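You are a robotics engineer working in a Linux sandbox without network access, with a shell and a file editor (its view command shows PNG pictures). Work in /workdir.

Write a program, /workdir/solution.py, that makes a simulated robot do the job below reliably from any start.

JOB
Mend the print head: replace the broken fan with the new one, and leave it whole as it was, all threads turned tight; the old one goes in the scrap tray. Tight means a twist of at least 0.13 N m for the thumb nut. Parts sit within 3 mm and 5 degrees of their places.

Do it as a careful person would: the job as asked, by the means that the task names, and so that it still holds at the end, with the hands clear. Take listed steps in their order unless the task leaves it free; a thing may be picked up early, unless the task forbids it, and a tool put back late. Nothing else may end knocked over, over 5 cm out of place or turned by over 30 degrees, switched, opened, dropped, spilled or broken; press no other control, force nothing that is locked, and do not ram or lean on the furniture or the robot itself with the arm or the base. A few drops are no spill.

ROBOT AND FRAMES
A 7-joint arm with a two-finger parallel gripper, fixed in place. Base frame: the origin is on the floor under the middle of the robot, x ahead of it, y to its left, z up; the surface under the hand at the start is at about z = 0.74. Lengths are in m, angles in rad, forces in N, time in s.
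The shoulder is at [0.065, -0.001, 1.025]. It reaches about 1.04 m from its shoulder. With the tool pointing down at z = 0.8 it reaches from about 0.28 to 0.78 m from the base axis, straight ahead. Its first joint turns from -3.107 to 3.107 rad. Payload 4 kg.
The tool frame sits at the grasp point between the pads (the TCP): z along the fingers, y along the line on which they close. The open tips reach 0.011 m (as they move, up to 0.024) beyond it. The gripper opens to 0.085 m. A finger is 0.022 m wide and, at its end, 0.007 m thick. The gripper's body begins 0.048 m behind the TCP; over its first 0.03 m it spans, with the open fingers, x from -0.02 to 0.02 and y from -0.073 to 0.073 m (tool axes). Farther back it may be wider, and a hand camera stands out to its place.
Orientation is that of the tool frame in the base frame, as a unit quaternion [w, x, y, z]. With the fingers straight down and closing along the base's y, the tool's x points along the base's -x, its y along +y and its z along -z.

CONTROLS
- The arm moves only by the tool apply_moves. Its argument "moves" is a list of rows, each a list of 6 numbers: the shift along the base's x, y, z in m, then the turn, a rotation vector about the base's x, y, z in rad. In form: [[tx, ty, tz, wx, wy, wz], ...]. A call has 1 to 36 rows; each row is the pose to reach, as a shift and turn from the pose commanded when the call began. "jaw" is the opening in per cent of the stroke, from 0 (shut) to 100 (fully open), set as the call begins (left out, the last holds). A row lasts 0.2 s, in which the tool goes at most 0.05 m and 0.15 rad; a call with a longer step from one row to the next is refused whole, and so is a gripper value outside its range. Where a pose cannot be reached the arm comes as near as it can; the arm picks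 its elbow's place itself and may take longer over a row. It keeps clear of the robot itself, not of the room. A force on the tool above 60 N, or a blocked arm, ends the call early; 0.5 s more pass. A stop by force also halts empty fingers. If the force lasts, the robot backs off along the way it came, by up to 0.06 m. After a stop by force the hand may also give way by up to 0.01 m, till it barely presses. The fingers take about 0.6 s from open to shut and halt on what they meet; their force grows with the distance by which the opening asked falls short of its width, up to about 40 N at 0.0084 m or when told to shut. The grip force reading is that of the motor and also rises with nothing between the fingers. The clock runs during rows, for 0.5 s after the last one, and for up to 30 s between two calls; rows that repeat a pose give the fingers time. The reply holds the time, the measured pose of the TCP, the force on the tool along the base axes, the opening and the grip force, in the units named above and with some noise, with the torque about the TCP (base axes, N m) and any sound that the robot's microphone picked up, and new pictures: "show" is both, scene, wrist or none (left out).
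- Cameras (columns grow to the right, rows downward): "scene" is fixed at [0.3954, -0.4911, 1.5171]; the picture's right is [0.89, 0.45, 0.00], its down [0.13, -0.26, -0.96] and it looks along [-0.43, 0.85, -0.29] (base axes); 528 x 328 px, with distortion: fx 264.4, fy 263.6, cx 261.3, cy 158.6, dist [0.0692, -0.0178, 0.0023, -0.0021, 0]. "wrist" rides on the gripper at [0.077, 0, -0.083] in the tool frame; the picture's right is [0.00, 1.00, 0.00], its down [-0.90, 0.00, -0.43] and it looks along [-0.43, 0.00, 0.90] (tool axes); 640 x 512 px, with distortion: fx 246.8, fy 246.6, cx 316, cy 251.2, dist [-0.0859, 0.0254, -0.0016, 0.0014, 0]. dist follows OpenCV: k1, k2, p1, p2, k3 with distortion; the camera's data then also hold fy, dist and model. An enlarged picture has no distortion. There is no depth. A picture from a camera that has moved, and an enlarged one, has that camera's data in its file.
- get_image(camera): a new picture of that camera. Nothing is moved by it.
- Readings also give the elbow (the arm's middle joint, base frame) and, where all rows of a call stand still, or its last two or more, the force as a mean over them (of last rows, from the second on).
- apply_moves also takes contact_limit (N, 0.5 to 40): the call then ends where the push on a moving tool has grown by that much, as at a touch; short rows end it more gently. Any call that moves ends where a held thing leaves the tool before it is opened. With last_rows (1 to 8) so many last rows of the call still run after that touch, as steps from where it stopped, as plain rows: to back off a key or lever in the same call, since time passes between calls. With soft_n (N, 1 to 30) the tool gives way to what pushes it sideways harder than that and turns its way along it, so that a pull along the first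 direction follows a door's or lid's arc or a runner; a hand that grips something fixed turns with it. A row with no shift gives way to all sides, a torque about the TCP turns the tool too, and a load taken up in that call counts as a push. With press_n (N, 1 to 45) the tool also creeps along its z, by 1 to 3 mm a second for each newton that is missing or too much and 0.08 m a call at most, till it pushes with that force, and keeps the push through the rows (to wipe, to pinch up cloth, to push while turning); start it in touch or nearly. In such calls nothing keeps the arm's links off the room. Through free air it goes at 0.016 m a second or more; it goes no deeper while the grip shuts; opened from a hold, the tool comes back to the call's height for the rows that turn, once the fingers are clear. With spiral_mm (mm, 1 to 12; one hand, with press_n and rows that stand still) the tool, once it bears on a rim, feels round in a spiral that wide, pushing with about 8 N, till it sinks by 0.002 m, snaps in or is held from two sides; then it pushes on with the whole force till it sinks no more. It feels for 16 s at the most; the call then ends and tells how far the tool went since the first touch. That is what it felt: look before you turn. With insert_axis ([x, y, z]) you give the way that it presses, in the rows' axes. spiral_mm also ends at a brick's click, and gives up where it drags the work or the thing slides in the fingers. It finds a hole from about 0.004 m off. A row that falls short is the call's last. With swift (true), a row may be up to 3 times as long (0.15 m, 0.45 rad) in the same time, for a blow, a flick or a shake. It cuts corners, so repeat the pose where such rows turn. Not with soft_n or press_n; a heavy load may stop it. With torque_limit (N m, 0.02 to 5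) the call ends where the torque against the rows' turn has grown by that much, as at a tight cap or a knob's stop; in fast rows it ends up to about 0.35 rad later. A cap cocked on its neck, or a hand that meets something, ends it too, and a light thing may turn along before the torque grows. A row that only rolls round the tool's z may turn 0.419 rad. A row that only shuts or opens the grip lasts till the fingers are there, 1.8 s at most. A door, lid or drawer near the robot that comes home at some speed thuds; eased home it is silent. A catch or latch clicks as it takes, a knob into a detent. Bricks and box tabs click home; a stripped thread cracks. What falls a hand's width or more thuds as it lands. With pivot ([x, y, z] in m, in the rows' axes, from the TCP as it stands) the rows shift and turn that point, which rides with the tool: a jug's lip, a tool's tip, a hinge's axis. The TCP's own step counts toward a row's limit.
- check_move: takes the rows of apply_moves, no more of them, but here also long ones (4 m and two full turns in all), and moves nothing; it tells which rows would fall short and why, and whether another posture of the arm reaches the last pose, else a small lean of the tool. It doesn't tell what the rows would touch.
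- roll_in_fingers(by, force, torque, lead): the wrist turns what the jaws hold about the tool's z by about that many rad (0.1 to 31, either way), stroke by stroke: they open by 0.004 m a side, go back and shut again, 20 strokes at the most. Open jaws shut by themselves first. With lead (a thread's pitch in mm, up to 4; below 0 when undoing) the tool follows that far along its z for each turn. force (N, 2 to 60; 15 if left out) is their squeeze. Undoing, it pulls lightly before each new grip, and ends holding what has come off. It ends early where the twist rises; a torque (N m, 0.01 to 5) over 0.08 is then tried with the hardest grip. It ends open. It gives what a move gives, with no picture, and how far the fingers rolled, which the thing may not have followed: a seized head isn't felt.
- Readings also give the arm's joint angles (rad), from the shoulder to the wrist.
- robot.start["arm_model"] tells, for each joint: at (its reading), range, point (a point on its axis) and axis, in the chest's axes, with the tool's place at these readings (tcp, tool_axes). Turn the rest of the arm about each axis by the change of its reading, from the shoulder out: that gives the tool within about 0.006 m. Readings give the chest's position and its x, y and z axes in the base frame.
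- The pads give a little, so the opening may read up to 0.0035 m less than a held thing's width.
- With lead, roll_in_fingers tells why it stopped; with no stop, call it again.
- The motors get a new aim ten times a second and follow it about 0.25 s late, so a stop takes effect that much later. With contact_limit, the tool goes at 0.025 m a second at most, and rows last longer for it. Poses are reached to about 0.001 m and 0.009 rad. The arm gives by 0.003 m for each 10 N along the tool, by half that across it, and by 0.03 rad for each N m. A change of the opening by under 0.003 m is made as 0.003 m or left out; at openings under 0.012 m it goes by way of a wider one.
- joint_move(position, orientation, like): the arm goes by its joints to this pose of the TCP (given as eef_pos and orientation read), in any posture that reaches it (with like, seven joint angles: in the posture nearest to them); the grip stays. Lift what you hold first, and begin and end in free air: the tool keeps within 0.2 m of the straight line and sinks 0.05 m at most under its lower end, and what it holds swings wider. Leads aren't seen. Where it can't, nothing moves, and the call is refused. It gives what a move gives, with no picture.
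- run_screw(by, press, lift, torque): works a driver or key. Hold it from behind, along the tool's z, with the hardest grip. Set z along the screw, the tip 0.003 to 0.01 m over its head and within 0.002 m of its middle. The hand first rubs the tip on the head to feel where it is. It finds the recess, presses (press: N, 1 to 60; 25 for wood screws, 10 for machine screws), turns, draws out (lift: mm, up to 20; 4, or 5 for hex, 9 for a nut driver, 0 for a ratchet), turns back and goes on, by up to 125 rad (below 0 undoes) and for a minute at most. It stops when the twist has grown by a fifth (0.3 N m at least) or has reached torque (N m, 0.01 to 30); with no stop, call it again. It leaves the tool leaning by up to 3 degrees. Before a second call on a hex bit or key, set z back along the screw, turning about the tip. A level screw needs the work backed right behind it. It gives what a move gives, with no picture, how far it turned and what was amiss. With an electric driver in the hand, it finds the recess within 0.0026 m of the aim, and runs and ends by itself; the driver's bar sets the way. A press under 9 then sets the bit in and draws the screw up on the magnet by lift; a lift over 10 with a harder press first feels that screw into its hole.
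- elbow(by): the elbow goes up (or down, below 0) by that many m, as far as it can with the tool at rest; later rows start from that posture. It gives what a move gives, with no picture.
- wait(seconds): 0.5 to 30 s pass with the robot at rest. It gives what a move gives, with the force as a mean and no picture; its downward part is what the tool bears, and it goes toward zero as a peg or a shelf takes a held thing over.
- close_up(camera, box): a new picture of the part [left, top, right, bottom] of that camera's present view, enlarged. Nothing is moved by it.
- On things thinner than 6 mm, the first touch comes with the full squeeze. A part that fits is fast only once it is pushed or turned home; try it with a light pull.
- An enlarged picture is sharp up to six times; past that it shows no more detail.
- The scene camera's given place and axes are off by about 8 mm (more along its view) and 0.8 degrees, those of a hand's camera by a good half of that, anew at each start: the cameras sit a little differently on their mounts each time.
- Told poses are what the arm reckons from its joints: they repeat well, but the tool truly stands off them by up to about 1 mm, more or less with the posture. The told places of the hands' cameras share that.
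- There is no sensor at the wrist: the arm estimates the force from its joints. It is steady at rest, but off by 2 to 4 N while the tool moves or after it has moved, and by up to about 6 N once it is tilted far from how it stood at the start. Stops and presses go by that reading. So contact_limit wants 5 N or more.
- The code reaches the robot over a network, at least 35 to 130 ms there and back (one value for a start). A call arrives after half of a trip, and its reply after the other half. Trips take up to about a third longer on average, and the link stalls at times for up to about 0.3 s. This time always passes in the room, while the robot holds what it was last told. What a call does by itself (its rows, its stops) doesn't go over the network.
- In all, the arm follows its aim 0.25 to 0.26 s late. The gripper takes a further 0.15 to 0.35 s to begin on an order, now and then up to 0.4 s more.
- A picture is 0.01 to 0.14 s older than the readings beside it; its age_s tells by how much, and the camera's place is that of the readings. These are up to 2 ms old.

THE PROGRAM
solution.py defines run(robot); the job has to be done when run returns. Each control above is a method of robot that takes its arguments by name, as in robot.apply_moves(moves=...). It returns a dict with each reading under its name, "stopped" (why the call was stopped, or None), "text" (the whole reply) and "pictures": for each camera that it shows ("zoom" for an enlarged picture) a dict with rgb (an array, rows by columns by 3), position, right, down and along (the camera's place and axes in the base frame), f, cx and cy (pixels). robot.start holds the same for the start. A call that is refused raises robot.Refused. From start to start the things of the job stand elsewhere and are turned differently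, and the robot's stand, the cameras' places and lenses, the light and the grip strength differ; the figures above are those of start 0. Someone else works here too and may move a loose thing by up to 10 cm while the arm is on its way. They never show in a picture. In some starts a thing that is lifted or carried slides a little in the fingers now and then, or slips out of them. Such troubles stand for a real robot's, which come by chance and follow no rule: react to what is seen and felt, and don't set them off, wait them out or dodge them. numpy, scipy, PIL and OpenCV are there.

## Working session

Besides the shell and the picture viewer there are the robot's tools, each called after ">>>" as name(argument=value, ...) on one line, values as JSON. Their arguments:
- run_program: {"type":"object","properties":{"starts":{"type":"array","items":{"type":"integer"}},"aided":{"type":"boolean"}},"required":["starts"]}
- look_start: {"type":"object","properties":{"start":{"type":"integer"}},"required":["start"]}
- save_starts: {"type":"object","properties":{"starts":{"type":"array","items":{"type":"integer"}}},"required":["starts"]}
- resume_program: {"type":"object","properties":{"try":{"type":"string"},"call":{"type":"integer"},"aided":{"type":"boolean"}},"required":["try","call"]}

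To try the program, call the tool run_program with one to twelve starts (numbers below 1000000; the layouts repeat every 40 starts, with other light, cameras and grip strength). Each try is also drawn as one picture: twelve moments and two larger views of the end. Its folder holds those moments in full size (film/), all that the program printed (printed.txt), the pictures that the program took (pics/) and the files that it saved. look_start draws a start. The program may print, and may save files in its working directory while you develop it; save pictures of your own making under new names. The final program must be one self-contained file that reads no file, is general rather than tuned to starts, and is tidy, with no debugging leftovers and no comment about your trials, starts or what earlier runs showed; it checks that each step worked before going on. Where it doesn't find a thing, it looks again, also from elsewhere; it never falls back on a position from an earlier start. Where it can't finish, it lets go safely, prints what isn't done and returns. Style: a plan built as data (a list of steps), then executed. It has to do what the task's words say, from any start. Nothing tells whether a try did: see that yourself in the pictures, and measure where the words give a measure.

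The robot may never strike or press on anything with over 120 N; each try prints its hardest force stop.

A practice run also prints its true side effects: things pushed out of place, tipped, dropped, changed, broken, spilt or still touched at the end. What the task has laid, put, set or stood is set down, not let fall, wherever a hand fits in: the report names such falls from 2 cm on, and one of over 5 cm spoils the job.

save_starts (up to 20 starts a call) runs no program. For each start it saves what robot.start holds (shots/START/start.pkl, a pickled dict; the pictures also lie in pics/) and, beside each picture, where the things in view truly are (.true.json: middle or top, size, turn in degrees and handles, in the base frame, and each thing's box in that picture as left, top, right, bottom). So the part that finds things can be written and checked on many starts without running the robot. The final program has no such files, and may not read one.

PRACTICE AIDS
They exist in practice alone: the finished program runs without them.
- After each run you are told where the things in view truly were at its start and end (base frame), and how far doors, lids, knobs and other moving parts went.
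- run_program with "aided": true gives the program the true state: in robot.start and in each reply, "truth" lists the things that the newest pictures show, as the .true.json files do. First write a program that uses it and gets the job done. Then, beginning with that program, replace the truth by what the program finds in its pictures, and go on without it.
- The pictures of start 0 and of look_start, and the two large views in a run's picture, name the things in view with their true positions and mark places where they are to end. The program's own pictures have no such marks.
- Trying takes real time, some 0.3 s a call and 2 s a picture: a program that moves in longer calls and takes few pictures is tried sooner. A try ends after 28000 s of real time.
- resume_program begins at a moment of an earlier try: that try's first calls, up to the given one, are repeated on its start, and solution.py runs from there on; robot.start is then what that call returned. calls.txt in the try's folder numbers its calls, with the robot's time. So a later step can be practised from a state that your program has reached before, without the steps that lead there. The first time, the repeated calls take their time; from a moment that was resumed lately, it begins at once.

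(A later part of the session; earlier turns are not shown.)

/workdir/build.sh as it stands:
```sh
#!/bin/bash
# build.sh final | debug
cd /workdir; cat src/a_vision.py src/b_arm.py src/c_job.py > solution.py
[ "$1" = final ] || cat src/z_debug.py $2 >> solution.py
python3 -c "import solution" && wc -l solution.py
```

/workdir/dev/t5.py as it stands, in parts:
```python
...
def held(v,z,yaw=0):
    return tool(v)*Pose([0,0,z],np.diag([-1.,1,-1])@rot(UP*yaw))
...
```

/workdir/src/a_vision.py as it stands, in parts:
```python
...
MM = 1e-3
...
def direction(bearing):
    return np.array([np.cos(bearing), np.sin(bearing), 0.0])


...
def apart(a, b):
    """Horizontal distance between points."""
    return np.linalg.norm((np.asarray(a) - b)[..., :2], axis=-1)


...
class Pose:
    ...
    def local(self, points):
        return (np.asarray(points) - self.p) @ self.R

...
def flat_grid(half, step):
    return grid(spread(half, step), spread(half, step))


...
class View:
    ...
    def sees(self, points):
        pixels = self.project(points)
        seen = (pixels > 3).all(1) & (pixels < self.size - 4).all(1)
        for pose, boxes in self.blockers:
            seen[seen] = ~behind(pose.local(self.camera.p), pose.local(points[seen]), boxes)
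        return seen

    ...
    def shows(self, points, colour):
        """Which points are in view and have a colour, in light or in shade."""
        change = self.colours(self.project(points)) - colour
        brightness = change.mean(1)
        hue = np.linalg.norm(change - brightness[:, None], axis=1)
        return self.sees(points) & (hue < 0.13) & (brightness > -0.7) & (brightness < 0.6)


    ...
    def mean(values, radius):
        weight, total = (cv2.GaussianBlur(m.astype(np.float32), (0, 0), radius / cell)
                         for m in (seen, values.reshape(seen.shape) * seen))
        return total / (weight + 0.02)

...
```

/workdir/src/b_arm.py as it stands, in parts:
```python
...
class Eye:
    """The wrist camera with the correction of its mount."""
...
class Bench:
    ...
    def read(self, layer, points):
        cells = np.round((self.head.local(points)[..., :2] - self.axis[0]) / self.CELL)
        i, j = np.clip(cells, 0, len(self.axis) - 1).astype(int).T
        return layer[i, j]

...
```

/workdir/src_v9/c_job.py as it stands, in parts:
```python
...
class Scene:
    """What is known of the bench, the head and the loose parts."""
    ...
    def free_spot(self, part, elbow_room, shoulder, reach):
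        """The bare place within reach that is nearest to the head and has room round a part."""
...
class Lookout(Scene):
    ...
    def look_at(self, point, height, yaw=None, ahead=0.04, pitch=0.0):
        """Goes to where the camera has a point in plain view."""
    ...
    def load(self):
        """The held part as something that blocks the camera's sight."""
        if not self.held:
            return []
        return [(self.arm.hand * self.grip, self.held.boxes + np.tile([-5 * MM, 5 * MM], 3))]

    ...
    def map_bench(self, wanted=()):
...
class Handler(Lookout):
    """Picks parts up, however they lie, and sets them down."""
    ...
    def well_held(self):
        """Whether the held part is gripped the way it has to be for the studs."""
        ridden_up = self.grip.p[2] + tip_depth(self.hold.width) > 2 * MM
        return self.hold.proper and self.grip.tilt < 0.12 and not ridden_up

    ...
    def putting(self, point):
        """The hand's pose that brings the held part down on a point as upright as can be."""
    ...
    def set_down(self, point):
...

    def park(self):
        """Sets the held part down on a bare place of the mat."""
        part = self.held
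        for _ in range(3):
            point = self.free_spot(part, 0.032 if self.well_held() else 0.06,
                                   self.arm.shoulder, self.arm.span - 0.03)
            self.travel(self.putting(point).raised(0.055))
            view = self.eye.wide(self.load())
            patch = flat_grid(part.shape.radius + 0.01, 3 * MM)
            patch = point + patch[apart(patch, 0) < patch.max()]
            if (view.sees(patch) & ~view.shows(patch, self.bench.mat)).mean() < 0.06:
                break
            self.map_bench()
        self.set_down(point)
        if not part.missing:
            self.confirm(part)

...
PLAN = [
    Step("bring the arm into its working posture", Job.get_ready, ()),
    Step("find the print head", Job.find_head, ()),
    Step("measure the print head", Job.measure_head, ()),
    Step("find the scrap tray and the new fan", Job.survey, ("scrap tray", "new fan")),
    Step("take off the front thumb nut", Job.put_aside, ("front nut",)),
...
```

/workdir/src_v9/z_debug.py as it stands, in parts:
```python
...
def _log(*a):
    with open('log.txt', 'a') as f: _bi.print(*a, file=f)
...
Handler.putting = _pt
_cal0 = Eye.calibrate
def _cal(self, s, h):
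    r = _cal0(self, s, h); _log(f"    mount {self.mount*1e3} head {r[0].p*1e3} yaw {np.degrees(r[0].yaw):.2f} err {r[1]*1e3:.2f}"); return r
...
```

View /workdir/pics/a.png

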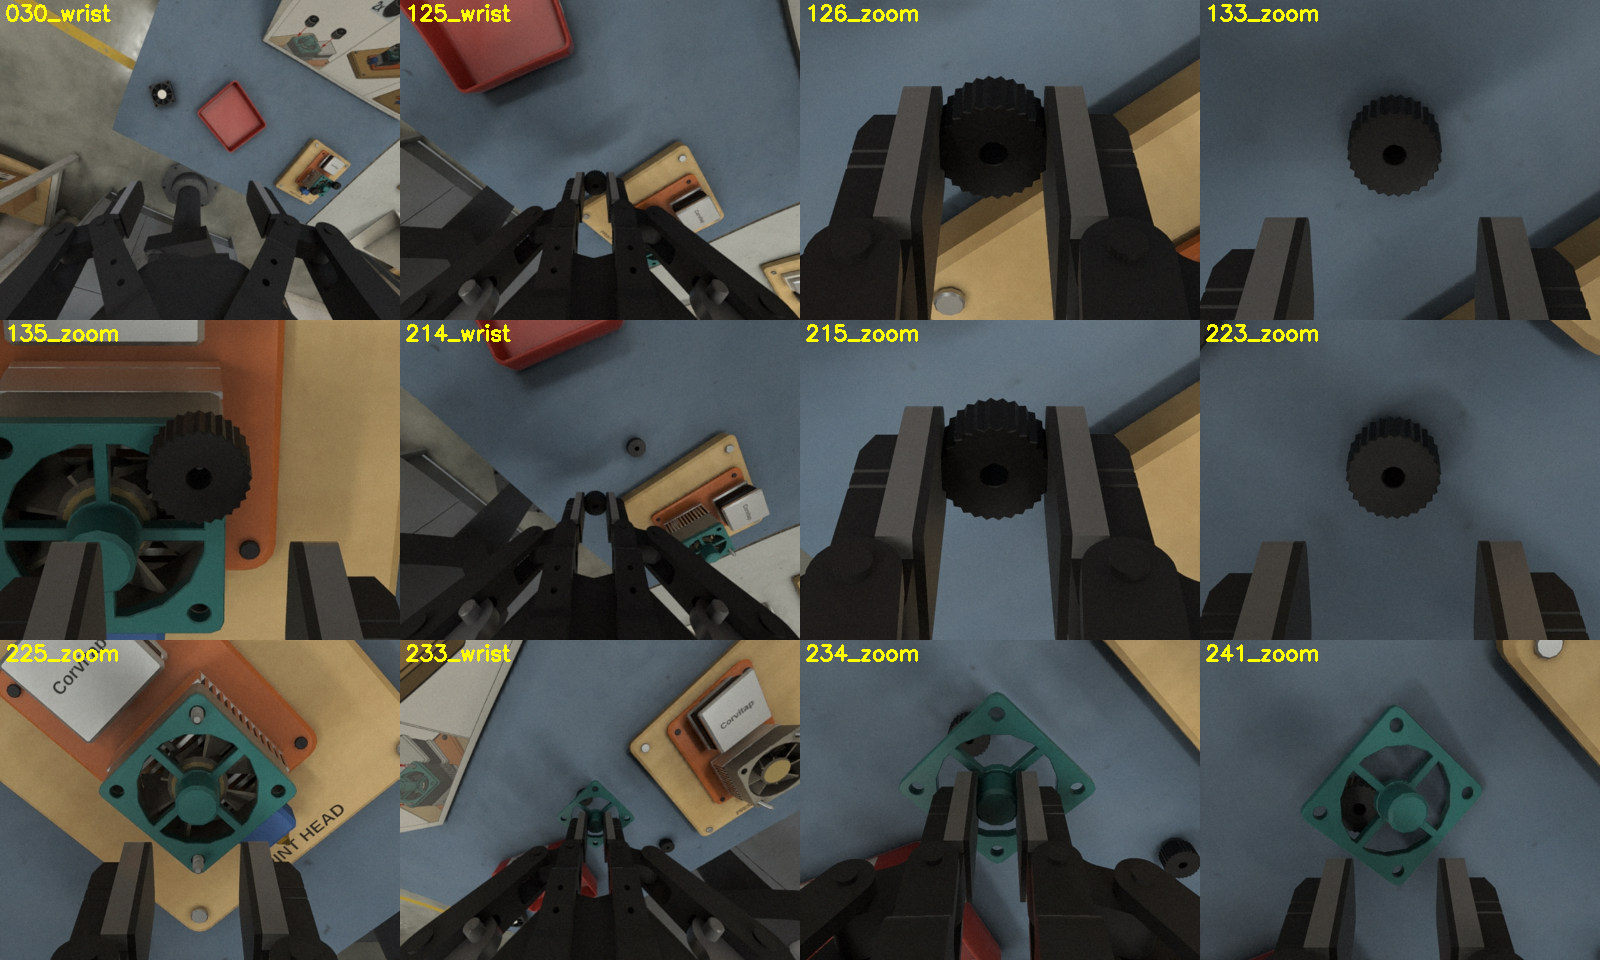

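```bash
cd /workdir && for s in 1132 1378; do ls runs/058_start$s/pics | grep png | sed 's/.png//;s/_zoom/z/;s/_wrist/w/' | tr '\n' ' '; echo; done
```

```text
000_scene 000w 004w 005z 008w 010z 013z 015z 017z 020z 022z 025w 026z 027z 029w 032z 130w 131z 139z 141z 224w 225z 232z 235z 244w 245z 251z 253z 263z 264z 271z 272z 274z 285z 293z 295z 308w 309z 310z 312z 315z 318z 326z 335z 337z 345z 359z 422z 424z 435z 444z 499z 501z 675z 835z 836z 838z 839z 
000_scene 000w 004w 005z 008w 011z 013z 016z 018z 021z 023z 026w 027z 028z 030w 033z 124w 125z 131z 134z 217w 218z 224z 226z 235w 236z 242z 244z 253z 254z 261z 262z 264z 276z 282z 284z 292z 300z 303z 314z 326z 386z 388z 397z 408z 467z 469z 536z 680z 681z 683z 684z 
```

```bash
cd /workdir && python3 - <<'E'
import cv2,glob,numpy as np
n=[('1132',x) for x in ['251_zoom','295_zoom','308_wrist','309_zoom','315_zoom','318_zoom','326_zoom','335_zoom']]+[('1378',x) for x in ['300_zoom','303_zoom','314_zoom','326_zoom']]
ims=[]
for s,x in n:
    i=cv2.resize(cv2.imread(f'runs/058_start{s}/pics/'+x+'.png'),(400,320)); cv2.putText(i,s+' '+x,(5,20),0,0.7,(0,255,255),2); ims.append(i)
cv2.imwrite('pics/a.png',np.vstack([np.hstack(ims[k:k+4]) for k in range(0,12,4)]))
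E
sed -n 262,290p runs/058_start1378/calls.txt | awk '{printf "%s:%s:%s ", $1,$2,substr($4,1,5)}'; echo;  sed -n 252,275p runs/058_start1132/calls.txt | awk '{printf "%s:%s:%s ", $1,$2,substr($4,1,5)}'
```

```text
262:526.3:apply 263:527.7:apply 264:528.9:apply 265:530.3:apply 266:531.7:apply 267:535.1:apply 268:535.2:close 269:536.5:apply 270:538.2:apply 271:555.6:apply 272:558.6:apply 273:559.6:apply 274:560.4:apply 275:562.3:apply 276:563.9:apply 277:565.9:apply 278:569.1:apply 279:569.2:close 280:570.5:apply 281:571.5:apply 282:572.5:apply 283:573.5:apply 284:575.0:apply 285:577.5:apply 286:579.9:apply 287:582.3:apply 288:584.5:apply 289:586.9:apply 290:589.2:apply 
252:527.1:apply 253:528.1:apply 254:529.2:apply 255:530.8:apply 256:532.2:apply 257:533.4:apply 258:534.9:apply 259:536.3:apply 260:537.9:apply 261:539.9:apply 262:542.0:apply 263:542.1:get_i 264:542.4:close 265:544.2:close 266:548.5:apply 267:548.6:close 268:551.7:apply 269:554.5:apply 270:554.6:close 271:560.3:apply 272:560.4:close 273:562.5:apply 274:564.1:apply 275:565.5:apply 
```

View /workdir/pics/a.png

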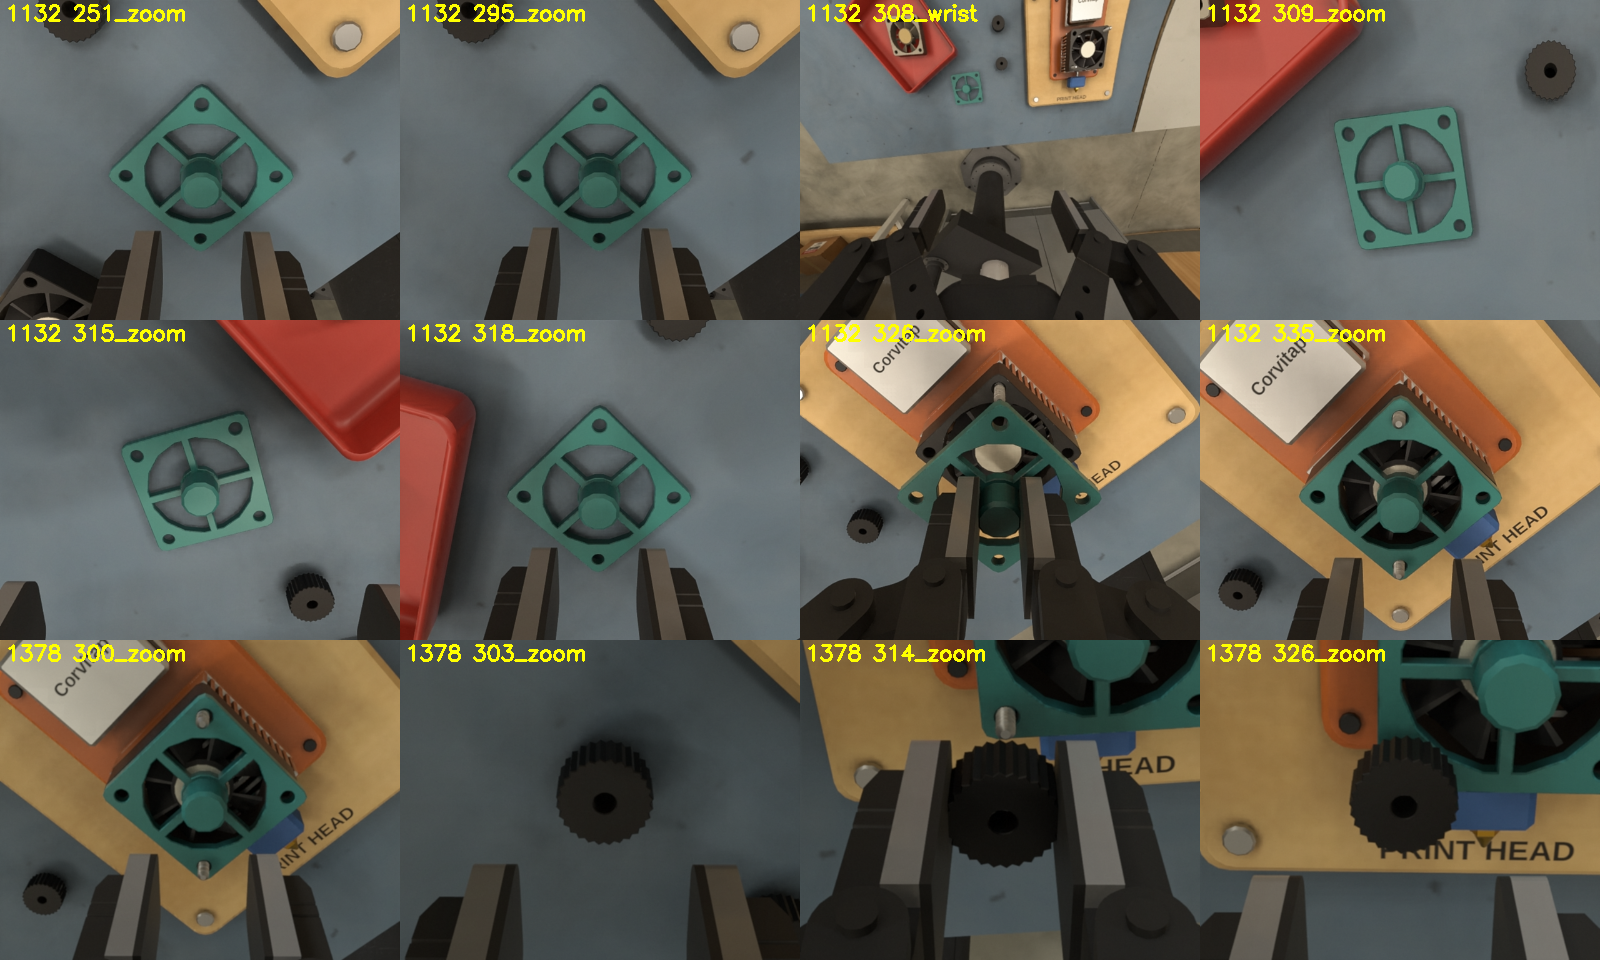

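```bash
cd /workdir && python3 - <<'E'
p='src/c_job.py'; s=open(p).read()
old=s[s.index('    def park(self):'):s.index('        self.set_down(point)\n        if not part.missing:')]
new='''    def vacant(self, point):
        """Looks past the held part at a place of the mat. Tells if nothing lies there."""
        radius = self.held.shape.radius
        self.look_at(point, 0.08, self.putting(point).yaw, ahead=2.5 * radius)
        view = self.eye.wide(self.load())
        patch = flat_grid(radius + 0.01, 3 * MM)
        patch = point + patch[apart(patch, 0) < patch.max()]
        return (view.sees(patch) & ~view.shows(patch, self.bench.mat)).sum() < 10

    def park(self):
        """Sets the held part down on a bare place of the mat."""
        part = self.held
        for _ in range(3):
            point = self.free_spot(part, 0.032 if self.well_held() else 0.06,
                                   self.arm.shoulder, self.arm.span - 0.03)
            if self.vacant(point):
                break
            self.map_bench()
'''
open(p,'w').write(s.replace(old,new))
z=open('src/z_debug.py').read()
add='''_va0 = Handler.vacant
def _va(self, point):
    keep = {}; w0 = self.eye.wide
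    def wide(b=()): keep['v'] = w0(b); return keep['v']
    self.eye.wide = wide
    try: r = _va0(self, point)
    finally: del self.eye.wide
    v = keep['v']; patch = flat_grid(self.held.shape.radius + 0.01, 3 * MM); patch = point + patch[apart(patch, 0) < patch.max()]
    _log(f"    vacant {self.held.name} v{v.number:03d} {r} seen={v.sees(patch).mean():.2f} odd={(v.sees(patch) & ~v.shows(patch, self.bench.mat)).sum()} at {self.head.local(point)*1e3}")
    return r
Handler.vacant = _va
_cal0 = Eye.calibrate
'''
open('src/z_debug.py','w').write(z.replace('_cal0 = Eye.calibrate\n',add,1))
open('dev/occupied.py','w').write('''
_fs0 = Scene.free_spot
_done = set()
def _fs(self, part, *a):
    nut = self.parts['front nut']
    if part is not nut and part.name not in _done:
        _done.add(part.name)
        rng = np.random.default_rng(int(abs(self.head.p[0]) * 1e7))
        spot = nut.pose.p + direction(rng.uniform(0, 6.3)) * rng.uniform(0.2, 1.0) * part.shape.radius
        _log('    forced spot', self.head.local(spot) * 1e3)
        return spot
    return _fs0(self, part, *a)
Scene.free_spot = _fs
del PLAN[7:]
''')
E
./build.sh debug dev/occupied.py
```

```text
1878 solution.py
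```

>>> run_program(starts=[1255,1009,236,240])

```text
start 1255: the program ran to its end; ended at 477 s after 212 calls; force stops 0; side effects: none; picture: runs/060_start1255/film.png
truly, at the start (base frame, m): new fan middle [0.184, 0.709, 0.747], turned -2.0 degrees; fan guard middle [0.516, 0.389, 0.807], turned -45.0 degrees; thumb nut middle [0.488, 0.389, 0.809], turned -45.0 degrees; thumb nut middle [0.544, 0.389, 0.809], turned -45.0 degrees; broken fan middle [0.516, 0.389, 0.791], turned -45.0 degrees; scrap tray top [0.324, 0.613, 0.744], turned 115.0 degrees
truly, at the end (base frame, m): new fan middle [0.184, 0.709, 0.747], turned -2.0 degrees; fan guard middle [0.353, 0.48, 0.748], turned -45.0 degrees; thumb nut middle [0.431, 0.473, 0.746], turned -13.0 degrees; thumb nut middle [0.47, 0.514, 0.746], turned 88.0 degrees; broken fan middle [0.516, 0.389, 0.791], turned -45.0 degrees; scrap tray top [0.324, 0.613, 0.744], turned 115.0 degrees; scrap tray middle [0.324, 0.613, 0.754], turned 115.0 degrees; print head leaflet middle [0.646, 0.697, 0.873], turned -39.0 degrees
[212] The print head is mended.

start 1009: the program ran to its end; ended at 610 s after 302 calls; force stops 0; side effects: none; picture: runs/060_start1009/film.png
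truly, at the start (base frame, m): new fan middle [0.469, 0.316, 0.747], turned 90.0 degrees; fan guard middle [0.54, -0.09, 0.807], turned -90.0 degrees; thumb nut middle [0.52, -0.07, 0.809], turned -90.0 degrees; thumb nut middle [0.56, -0.11, 0.809], turned -90.0 degrees; broken fan middle [0.54, -0.09, 0.791], turned -90.0 degrees; scrap tray top [0.617, 0.156, 0.744], turned -165.0 degrees; scrap tray middle [0.617, 0.156, 0.754], turned -165.0 degrees
truly, at the end (base frame, m): new fan middle [0.469, 0.316, 0.747], turned 90.0 degrees; fan guard middle [0.692, -0.15, 0.748], turned -90.0 degrees; thumb nut middle [0.508, 0.046, 0.746], turned 156.0 degrees; thumb nut middle [0.559, 0.031, 0.746], turned 35.0 degrees; broken fan middle [0.54, -0.09, 0.791], turned -91.0 degrees; scrap tray top [0.617, 0.156, 0.744], turned -165.0 degrees; print head leaflet middle [0.826, 0.137, 0.873], turned -85.0 degrees; scrap tray middle [0.617, 0.156, 0.754], turned -165.0 degrees
[100] take off the front thumb nut: stopped in row 1: the held thing left the tool; the commanded pose is now the measured one
[302] The print head is mended.

start 236: the program ran to its end; ended at 502 s after 230 calls; force stops 0; side effects: none; picture: runs/060_start236/film.png
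truly, at the start (base frame, m): new fan middle [0.484, 0.482, 0.747], turned -174.0 degrees; fan guard middle [0.658, 0.318, 0.807], turned -45.0 degrees; thumb nut middle [0.629, 0.318, 0.809], turned -45.0 degrees; thumb nut middle [0.686, 0.318, 0.809], turned -45.0 degrees; broken fan middle [0.658, 0.318, 0.791], turned -45.0 degrees; scrap tray top [0.315, 0.558, 0.744], turned -59.0 degrees; scrap tray middle [0.315, 0.558, 0.754], turned -59.0 degrees
truly, at the end (base frame, m): new fan middle [0.484, 0.482, 0.747], turned -174.0 degrees; fan guard middle [0.469, 0.389, 0.748], turned -45.0 degrees; thumb nut middle [0.576, 0.4, 0.746], turned -14.0 degrees; thumb nut middle [0.534, 0.361, 0.746], turned 96.0 degrees; scrap tray top [0.315, 0.558, 0.744], turned -59.0 degrees; scrap tray middle [0.315, 0.558, 0.754], turned -59.0 degrees; print head leaflet middle [0.632, 0.651, 0.873], turned -49.0 degrees
[230] The print head is mended.

start 240: the program ran to its end; ended at 455 s after 212 calls; force stops 0; side effects: none; picture: runs/060_start240/film.png
truly, at the start (base frame, m): new fan middle [0.258, 0.414, 0.747], turned -24.0 degrees; fan guard middle [0.41, 0.354, 0.807], turned -45.0 degrees; thumb nut middle [0.382, 0.354, 0.809], turned -45.0 degrees; thumb nut middle [0.438, 0.354, 0.809], turned -45.0 degrees; broken fan middle [0.41, 0.354, 0.791], turned -45.0 degrees; scrap tray top [0.195, 0.61, 0.744], turned -85.0 degrees; scrap tray middle [0.195, 0.61, 0.754], turned -85.0 degrees
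truly, at the end (base frame, m): new fan middle [0.258, 0.414, 0.747], turned -24.0 degrees; fan guard middle [0.299, 0.509, 0.748], turned -46.0 degrees; thumb nut middle [0.331, 0.444, 0.746], turned -17.0 degrees; thumb nut middle [0.37, 0.484, 0.746], turned -20.0 degrees; broken fan middle [0.41, 0.353, 0.791], turned -45.0 degrees; scrap tray top [0.195, 0.61, 0.744], turned -85.0 degrees; scrap tray middle [0.195, 0.61, 0.754], turned -85.0 degrees; print head leaflet middle [0.527, 0.615, 0.873], turned -33.0 degrees
[212] The print head is mended.
```

```bash
cd /workdir && ./build.sh debug; grep -h "vacant\|forced\|>>" runs/060_*/log.txt | cut -c1-140
```

```text
1864 solution.py
    vacant front nut v015 True seen=1.00 odd=0 at [-116.   -0.    0.]
>> take off the front thumb nut: stopped in row 1: the held thing left the tool; the commanded pose is now the measured one
    vacant front nut v029 True seen=1.00 odd=0 at [-144.  -32.   -0.]
    vacant front nut v045 True seen=1.00 odd=0 at [-144.  -32.   -0.]
    forced spot [-141.1  -29.1    0. ]
    vacant rear nut v061 False seen=1.00 odd=45 at [-141.1  -29.1    0. ]
    vacant rear nut v064 True seen=1.00 odd=0 at [-120.   20.   -0.]
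    forced spot [-151.3  -23.2    0. ]
    vacant guard v068 False seen=1.00 odd=32 at [-151.3  -23.2    0. ]
    vacant guard v071 True seen=1.00 odd=0 at [ 60. 152.  -0.]
>> The print head is mended.
    vacant front nut v015 True seen=1.00 odd=0 at [-120.    0.   -0.]
    forced spot [-110.8   -1.9    0.2]
    vacant rear nut v019 False seen=1.00 odd=40 at [-110.8   -1.9    0.2]
    vacant rear nut v022 True seen=1.00 odd=0 at [-120.   56.   -0.]
    forced spot [-95.3  -3.8   0.2]
    vacant guard v026 False seen=1.00 odd=167 at [-95.3  -3.8   0.2]
    vacant guard v029 True seen=1.00 odd=0 at [-180.  -52.   -0.]
>> The print head is mended.
    vacant front nut v015 True seen=1.00 odd=0 at [-116.   -0.    0.]
    forced spot [-122.4    3.6    0.3]
    vacant rear nut v019 False seen=1.00 odd=40 at [-122.4    3.6    0.3]
    vacant rear nut v022 True seen=1.00 odd=0 at [-116.  -56.   -0.]
    forced spot [-134.5    8.9    0.3]
    vacant guard v026 False seen=1.00 odd=39 at [-134.5    8.9    0.3]
    vacant guard v029 True seen=1.00 odd=0 at [-184.  -84.    0.]
>> The print head is mended.
    vacant front nut v015 True seen=1.00 odd=0 at [-120.    8.   -0.]
    forced spot [-115.2   16.5    0.1]
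    vacant rear nut v019 False seen=1.00 odd=36 at [-115.2   16.5    0.1]
    vacant rear nut v022 True seen=1.00 odd=0 at [-120.   64.    0.]
    forced spot [-107.5   30.1    0.1]
    vacant guard v026 False seen=1.00 odd=94 at [-107.5   30.1    0.1]
    vacant guard v029 True seen=1.00 odd=0 at [-188.   32.    0.]
>> The print head is mended.
```

```bash
cd /workdir && cp -r src src_v10 && ./build.sh final && awk 'length>100' solution.py | wc -l; grep -c -i "debug\|pickle\|truth" solution.py; cp solution.py /tmp/solution_final_v2.py; md5sum solution.py
```

```text
1754 solution.py
0
0
af7b9f822019894114730dcab606f6be  solution.py
```

>>> run_program(starts=[2021,2062,2103,2144,2185,2226,2267,2308,2349,2390,2431,2472])

```text
start 2021: the program ran to its end; ended at 1139 s after 666 calls; force stops 0; side effects: none; picture: runs/061_start2021/film.png
truly, at the start (base frame, m): new fan middle [0.359, 0.76, 0.747], turned -72.0 degrees; fan guard middle [0.551, 0.424, 0.807], turned -45.0 degrees; thumb nut middle [0.523, 0.424, 0.809], turned -45.0 degrees; thumb nut middle [0.58, 0.424, 0.809], turned -45.0 degrees; broken fan middle [0.551, 0.424, 0.791], turned -45.0 degrees; scrap tray top [0.401, 0.562, 0.744], turned 76.0 degrees; scrap tray middle [0.401, 0.562, 0.754], turned 76.0 degrees
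truly, at the end (base frame, m): new fan middle [0.552, 0.425, 0.791], turned -135.0 degrees; fan guard middle [0.552, 0.425, 0.807], turned -45.0 degrees; thumb nut middle [0.523, 0.424, 0.809], turned 74.0 degrees; thumb nut middle [0.58, 0.424, 0.809], turned 152.0 degrees; broken fan middle [0.401, 0.562, 0.751], turned 41.0 degrees; scrap tray top [0.401, 0.562, 0.744], turned 76.0 degrees; scrap tray middle [0.401, 0.562, 0.754], turned 76.0 degrees
The print head is mended.

start 2062: the program ran to its end; ended at 1143 s after 642 calls; force stops 0; side effects: none; picture: runs/061_start2062/film.png
truly, at the start (base frame, m): new fan middle [0.495, 0.461, 0.747], turned 83.0 degrees; fan guard middle [0.657, 0.318, 0.807], turned -45.0 degrees; thumb nut middle [0.629, 0.318, 0.809], turned -45.0 degrees; thumb nut middle [0.686, 0.318, 0.809], turned -45.0 degrees; broken fan middle [0.657, 0.318, 0.791], turned -45.0 degrees; scrap tray top [0.316, 0.592, 0.744], turned -10.0 degrees
truly, at the end (base frame, m): new fan middle [0.658, 0.319, 0.791], turned 45.0 degrees; fan guard middle [0.658, 0.318, 0.807], turned -45.0 degrees; thumb nut middle [0.629, 0.318, 0.809], turned -20.0 degrees; thumb nut middle [0.686, 0.318, 0.809], turned -179.0 degrees; broken fan middle [0.316, 0.592, 0.751], turned -45.0 degrees; scrap tray top [0.316, 0.592, 0.744], turned -10.0 degrees; print head leaflet middle [0.655, 0.701, 0.873], turned -28.0 degrees
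The print head is mended.

start 2103: the program ran to its end; ended at 909 s after 508 calls; force stops 0; side effects: none; picture: runs/061_start2103/film.png
truly, at the start (base frame, m): new fan middle [0.218, 0.639, 0.747], turned 19.0 degrees; fan guard middle [0.481, 0.354, 0.807], turned -45.0 degrees; thumb nut middle [0.452, 0.354, 0.809], turned -45.0 degrees; thumb nut middle [0.509, 0.354, 0.809], turned -45.0 degrees; broken fan middle [0.481, 0.354, 0.791], turned -45.0 degrees; scrap tray top [0.402, 0.575, 0.744], turned -161.0 degrees
truly, at the end (base frame, m): new fan middle [0.481, 0.354, 0.791], turned 45.0 degrees; fan guard middle [0.481, 0.353, 0.807], turned -45.0 degrees; thumb nut middle [0.452, 0.354, 0.809], turned 81.0 degrees; thumb nut middle [0.509, 0.354, 0.809], turned -84.0 degrees; broken fan middle [0.403, 0.574, 0.751], turned -11.0 degrees; scrap tray top [0.402, 0.575, 0.744], turned -161.0 degrees; scrap tray middle [0.402, 0.575, 0.754], turned -161.0 degrees
The print head is mended.

start 2144: the program ran to its end; ended at 947 s after 502 calls; force stops 0; side effects: none; picture: runs/061_start2144/film.png
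truly, at the start (base frame, m): new fan middle [0.493, 0.437, 0.747], turned 94.0 degrees; fan guard middle [0.622, 0.354, 0.807], turned -45.0 degrees; thumb nut middle [0.594, 0.354, 0.809], turned -45.0 degrees; thumb nut middle [0.65, 0.354, 0.809], turned -45.0 degrees; broken fan middle [0.622, 0.354, 0.791], turned -45.0 degrees; scrap tray top [0.452, 0.601, 0.744], turned -7.0 degrees
truly, at the end (base frame, m): new fan middle [0.622, 0.354, 0.791], turned 135.0 degrees; fan guard middle [0.622, 0.353, 0.807], turned -45.0 degrees; thumb nut middle [0.594, 0.354, 0.809], turned -168.0 degrees; thumb nut middle [0.65, 0.354, 0.809], turned -69.0 degrees; broken fan middle [0.453, 0.601, 0.751], turned -45.0 degrees; scrap tray top [0.452, 0.601, 0.744], turned -7.0 degrees; scrap tray middle [0.452, 0.601, 0.754], turned -7.0 degrees
The print head is mended.

start 2185: the program ran to its end; ended at 1004 s after 583 calls; force stops 0; side effects: none; picture: runs/061_start2185/film.png
truly, at the start (base frame, m): new fan middle [0.021, 0.6, 0.747], turned 162.0 degrees; fan guard middle [0.41, 0.354, 0.807], turned -45.0 degrees; thumb nut middle [0.382, 0.354, 0.809], turned -45.0 degrees; thumb nut middle [0.438, 0.354, 0.809], turned -45.0 degrees; broken fan middle [0.41, 0.354, 0.791], turned -45.0 degrees; scrap tray top [0.25, 0.463, 0.744], turned 66.0 degrees; scrap tray middle [0.25, 0.463, 0.754], turned 66.0 degrees
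truly, at the end (base frame, m): new fan middle [0.41, 0.354, 0.791], turned 135.0 degrees; fan guard middle [0.409, 0.354, 0.807], turned -45.0 degrees; thumb nut middle [0.382, 0.354, 0.809], turned -169.0 degrees; thumb nut middle [0.438, 0.354, 0.809], turned -75.0 degrees; broken fan middle [0.25, 0.464, 0.751], turned -79.0 degrees; scrap tray top [0.25, 0.463, 0.744], turned 66.0 degrees; scrap tray middle [0.25, 0.463, 0.754], turned 66.0 degrees
The print head is mended.

start 2226: the program ran to its end; ended at 1031 s after 627 calls; force stops 0; side effects: none; picture: runs/061_start2226/film.png
truly, at the start (base frame, m): new fan middle [0.217, 0.629, 0.747], turned -23.0 degrees; fan guard middle [0.516, 0.389, 0.807], turned -45.0 degrees; thumb nut middle [0.488, 0.389, 0.809], turned -45.0 degrees; thumb nut middle [0.544, 0.389, 0.809], turned -45.0 degrees; broken fan middle [0.516, 0.389, 0.791], turned -45.0 degrees; scrap tray top [0.41, 0.602, 0.744], turned 153.0 degrees; scrap tray middle [0.41, 0.602, 0.754], turned 153.0 degrees
truly, at the end (base frame, m): new fan middle [0.516, 0.39, 0.791], turned -45.0 degrees; fan guard middle [0.517, 0.389, 0.807], turned -45.0 degrees; thumb nut middle [0.488, 0.389, 0.809], turned -136.0 degrees; thumb nut middle [0.544, 0.389, 0.809], turned -172.0 degrees; broken fan middle [0.41, 0.602, 0.751], turned -62.0 degrees; scrap tray top [0.41, 0.602, 0.744], turned 153.0 degrees; scrap tray middle [0.41, 0.602, 0.754], turned 153.0 degrees; print head leaflet middle [0.624, 0.669, 0.873], turned -45.0 degrees
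The print head is mended.

start 2267: the program ran to its end; ended at 966 s after 536 calls; force stops 0; side effects: none; picture: runs/061_start2267/film.png
truly, at the start (base frame, m): new fan middle [0.217, 0.596, 0.747], turned 60.0 degrees; fan guard middle [0.481, 0.354, 0.807], turned -45.0 degrees; thumb nut middle [0.452, 0.354, 0.809], turned -45.0 degrees; thumb nut middle [0.509, 0.354, 0.809], turned -45.0 degrees; broken fan middle [0.481, 0.354, 0.791], turned -45.0 degrees; scrap tray top [0.328, 0.467, 0.744], turned 167.0 degrees; scrap tray middle [0.328, 0.467, 0.754], turned 167.0 degrees
truly, at the end (base frame, m): new fan middle [0.481, 0.354, 0.791], turned 46.0 degrees; fan guard middle [0.481, 0.354, 0.807], turned -45.0 degrees; thumb nut middle [0.452, 0.354, 0.809], turned -41.0 degrees; thumb nut middle [0.509, 0.354, 0.809], turned -34.0 degrees; broken fan middle [0.328, 0.467, 0.751], turned -45.0 degrees; scrap tray top [0.328, 0.467, 0.744], turned 167.0 degrees; scrap tray middle [0.328, 0.467, 0.754], turned 167.0 degrees; print head leaflet middle [0.474, 0.683, 0.873], turned -45.0 degrees
The print head is mended.

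start 2308: the program ran to its end; ended at 991 s after 552 calls; force stops 0; side effects: none; picture: runs/061_start2308/film.png
truly, at the start (base frame, m): new fan middle [0.108, 0.536, 0.747], turned -159.0 degrees; fan guard middle [0.445, 0.318, 0.807], turned -45.0 degrees; thumb nut middle [0.417, 0.318, 0.809], turned -45.0 degrees; thumb nut middle [0.474, 0.318, 0.809], turned -45.0 degrees; broken fan middle [0.445, 0.318, 0.791], turned -45.0 degrees; scrap tray top [0.275, 0.517, 0.744], turned 19.0 degrees; print head leaflet middle [0.534, 0.622, 0.873], turned -51.0 degrees; scrap tray middle [0.275, 0.517, 0.754], turned 19.0 degrees
truly, at the end (base frame, m): new fan middle [0.446, 0.319, 0.791], turned -135.0 degrees; fan guard middle [0.446, 0.318, 0.807], turned -45.0 degrees; thumb nut middle [0.417, 0.318, 0.809], turned -23.0 degrees; thumb nut middle [0.474, 0.318, 0.809], turned -136.0 degrees; broken fan middle [0.275, 0.517, 0.751], turned -11.0 degrees; scrap tray top [0.275, 0.517, 0.744], turned 19.0 degrees; scrap tray middle [0.275, 0.517, 0.754], turned 19.0 degrees; print head leaflet middle [0.534, 0.622, 0.873], turned -51.0 degrees
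The print head is mended.

start 2349: the program ran to its end; ended at 971 s after 534 calls; force stops 0; side effects: none; picture: runs/061_start2349/film.png
truly, at the start (base frame, m): new fan middle [0.244, 0.54, 0.747], turned 48.0 degrees; fan guard middle [0.516, 0.248, 0.807], turned -45.0 degrees; thumb nut middle [0.488, 0.248, 0.809], turned -45.0 degrees; thumb nut middle [0.544, 0.248, 0.809], turned -45.0 degrees; broken fan middle [0.516, 0.248, 0.791], turned -45.0 degrees; scrap tray top [0.435, 0.43, 0.744], turned 113.0 degrees; scrap tray middle [0.435, 0.43, 0.754], turned 113.0 degrees
truly, at the end (base frame, m): new fan middle [0.517, 0.248, 0.791], turned 45.0 degrees; fan guard middle [0.517, 0.248, 0.807], turned -45.0 degrees; thumb nut middle [0.488, 0.248, 0.809], turned -79.0 degrees; thumb nut middle [0.544, 0.248, 0.809], turned -37.0 degrees; broken fan middle [0.435, 0.43, 0.751], turned -97.0 degrees; scrap tray top [0.435, 0.43, 0.744], turned 113.0 degrees; scrap tray middle [0.435, 0.43, 0.754], turned 113.0 degrees; print head leaflet middle [0.636, 0.534, 0.873], turned -38.0 degrees
The print head is mended.

start 2390: the program ran to its end; ended at 1079 s after 641 calls; force stops 0; side effects: none; picture: runs/061_start2390/film.png
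truly, at the start (base frame, m): new fan middle [0.124, 0.678, 0.747], turned 122.0 degrees; fan guard middle [0.445, 0.389, 0.807], turned -45.0 degrees; thumb nut middle [0.417, 0.389, 0.809], turned -45.0 degrees; thumb nut middle [0.474, 0.389, 0.809], turned -45.0 degrees; broken fan middle [0.445, 0.389, 0.791], turned -45.0 degrees; scrap tray top [0.208, 0.566, 0.744], turned 35.0 degrees
truly, at the end (base frame, m): new fan middle [0.446, 0.39, 0.791], turned 135.0 degrees; fan guard middle [0.446, 0.389, 0.807], turned -45.0 degrees; thumb nut middle [0.417, 0.389, 0.809], turned 32.0 degrees; thumb nut middle [0.474, 0.389, 0.809], turned -24.0 degrees; broken fan middle [0.207, 0.567, 0.751], turned -114.0 degrees; scrap tray top [0.208, 0.566, 0.744], turned 35.0 degrees; scrap tray middle [0.208, 0.566, 0.754], turned 35.0 degrees; print head leaflet middle [0.451, 0.73, 0.873], turned -43.0 degrees
screw on the front thumb nut: stopped in row 11: the held thing left the tool; the commanded pose is now the measured one
screw on the rear thumb nut: stopped in row 1: the held thing left the tool; the commanded pose is now the measured one
The print head is mended.

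start 2431: the program ran to its end; ended at 1017 s after 566 calls; force stops 0; side effects: none; picture: runs/061_start2431/film.png
truly, at the start (base frame, m): new fan middle [0.286, 0.584, 0.747], turned -175.0 degrees; fan guard middle [0.587, 0.248, 0.807], turned -45.0 degrees; thumb nut middle [0.559, 0.248, 0.809], turned -45.0 degrees; thumb nut middle [0.615, 0.248, 0.809], turned -45.0 degrees; broken fan middle [0.587, 0.248, 0.791], turned -45.0 degrees; scrap tray top [0.38, 0.426, 0.744], turned -23.0 degrees; scrap tray middle [0.38, 0.426, 0.754], turned -23.0 degrees
truly, at the end (base frame, m): new fan middle [0.586, 0.248, 0.791], turned -135.0 degrees; fan guard middle [0.587, 0.248, 0.807], turned -45.0 degrees; thumb nut middle [0.559, 0.248, 0.809], turned 13.0 degrees; thumb nut middle [0.615, 0.248, 0.809], turned -75.0 degrees; broken fan middle [0.38, 0.426, 0.751], turned 7.0 degrees; scrap tray top [0.38, 0.426, 0.744], turned -23.0 degrees; scrap tray middle [0.38, 0.426, 0.754], turned -23.0 degrees; print head leaflet middle [0.679, 0.497, 0.873], turned -50.0 degrees
The print head is mended.

start 2472: the program ran to its end; ended at 1162 s after 667 calls; force stops 0; side effects: none; picture: runs/061_start2472/film.png
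truly, at the start (base frame, m): new fan middle [0.24, 0.731, 0.747], turned 135.0 degrees; fan guard middle [0.551, 0.424, 0.807], turned -45.0 degrees; thumb nut middle [0.523, 0.424, 0.809], turned -45.0 degrees; thumb nut middle [0.58, 0.424, 0.809], turned -45.0 degrees; broken fan middle [0.551, 0.424, 0.791], turned -45.0 degrees; scrap tray top [0.367, 0.645, 0.744], turned -22.0 degrees
truly, at the end (base frame, m): new fan middle [0.552, 0.425, 0.791], turned 135.0 degrees; fan guard middle [0.552, 0.424, 0.807], turned -45.0 degrees; thumb nut middle [0.523, 0.424, 0.809], turned -148.0 degrees; thumb nut middle [0.58, 0.424, 0.809], turned 142.0 degrees; broken fan middle [0.369, 0.645, 0.751], turned 6.0 degrees; scrap tray top [0.367, 0.645, 0.744], turned -22.0 degrees; print head leaflet middle [0.651, 0.677, 0.873], turned -48.0 degrees; scrap tray middle [0.367, 0.645, 0.754], turned -22.0 degrees
The print head is mended.
```

```bash
cd /workdir && python3 - <<'E'
import cv2,glob,numpy as np
ims=[]
for d in sorted(glob.glob('runs/061_*')):
    f=sorted(glob.glob(d+'/pics/*_zoom.png'))
    a=cv2.resize(cv2.imread(f[-1]),(200,160)); b=cv2.resize(cv2.imread(f[-2]),(200,160)); c=cv2.resize(cv2.imread(f[-3]),(200,160))
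    i=np.hstack([b,a,c]); cv2.putText(i,d[-4:],(5,18),0,0.6,(0,255,255),2); ims.append(i)
cv2.imwrite('pics/a.png',np.vstack([np.hstack(ims[k:k+2]) for k in range(0,12,2)]))
E
md5sum solution.py
```

```text
af7b9f822019894114730dcab606f6be  solution.py
```

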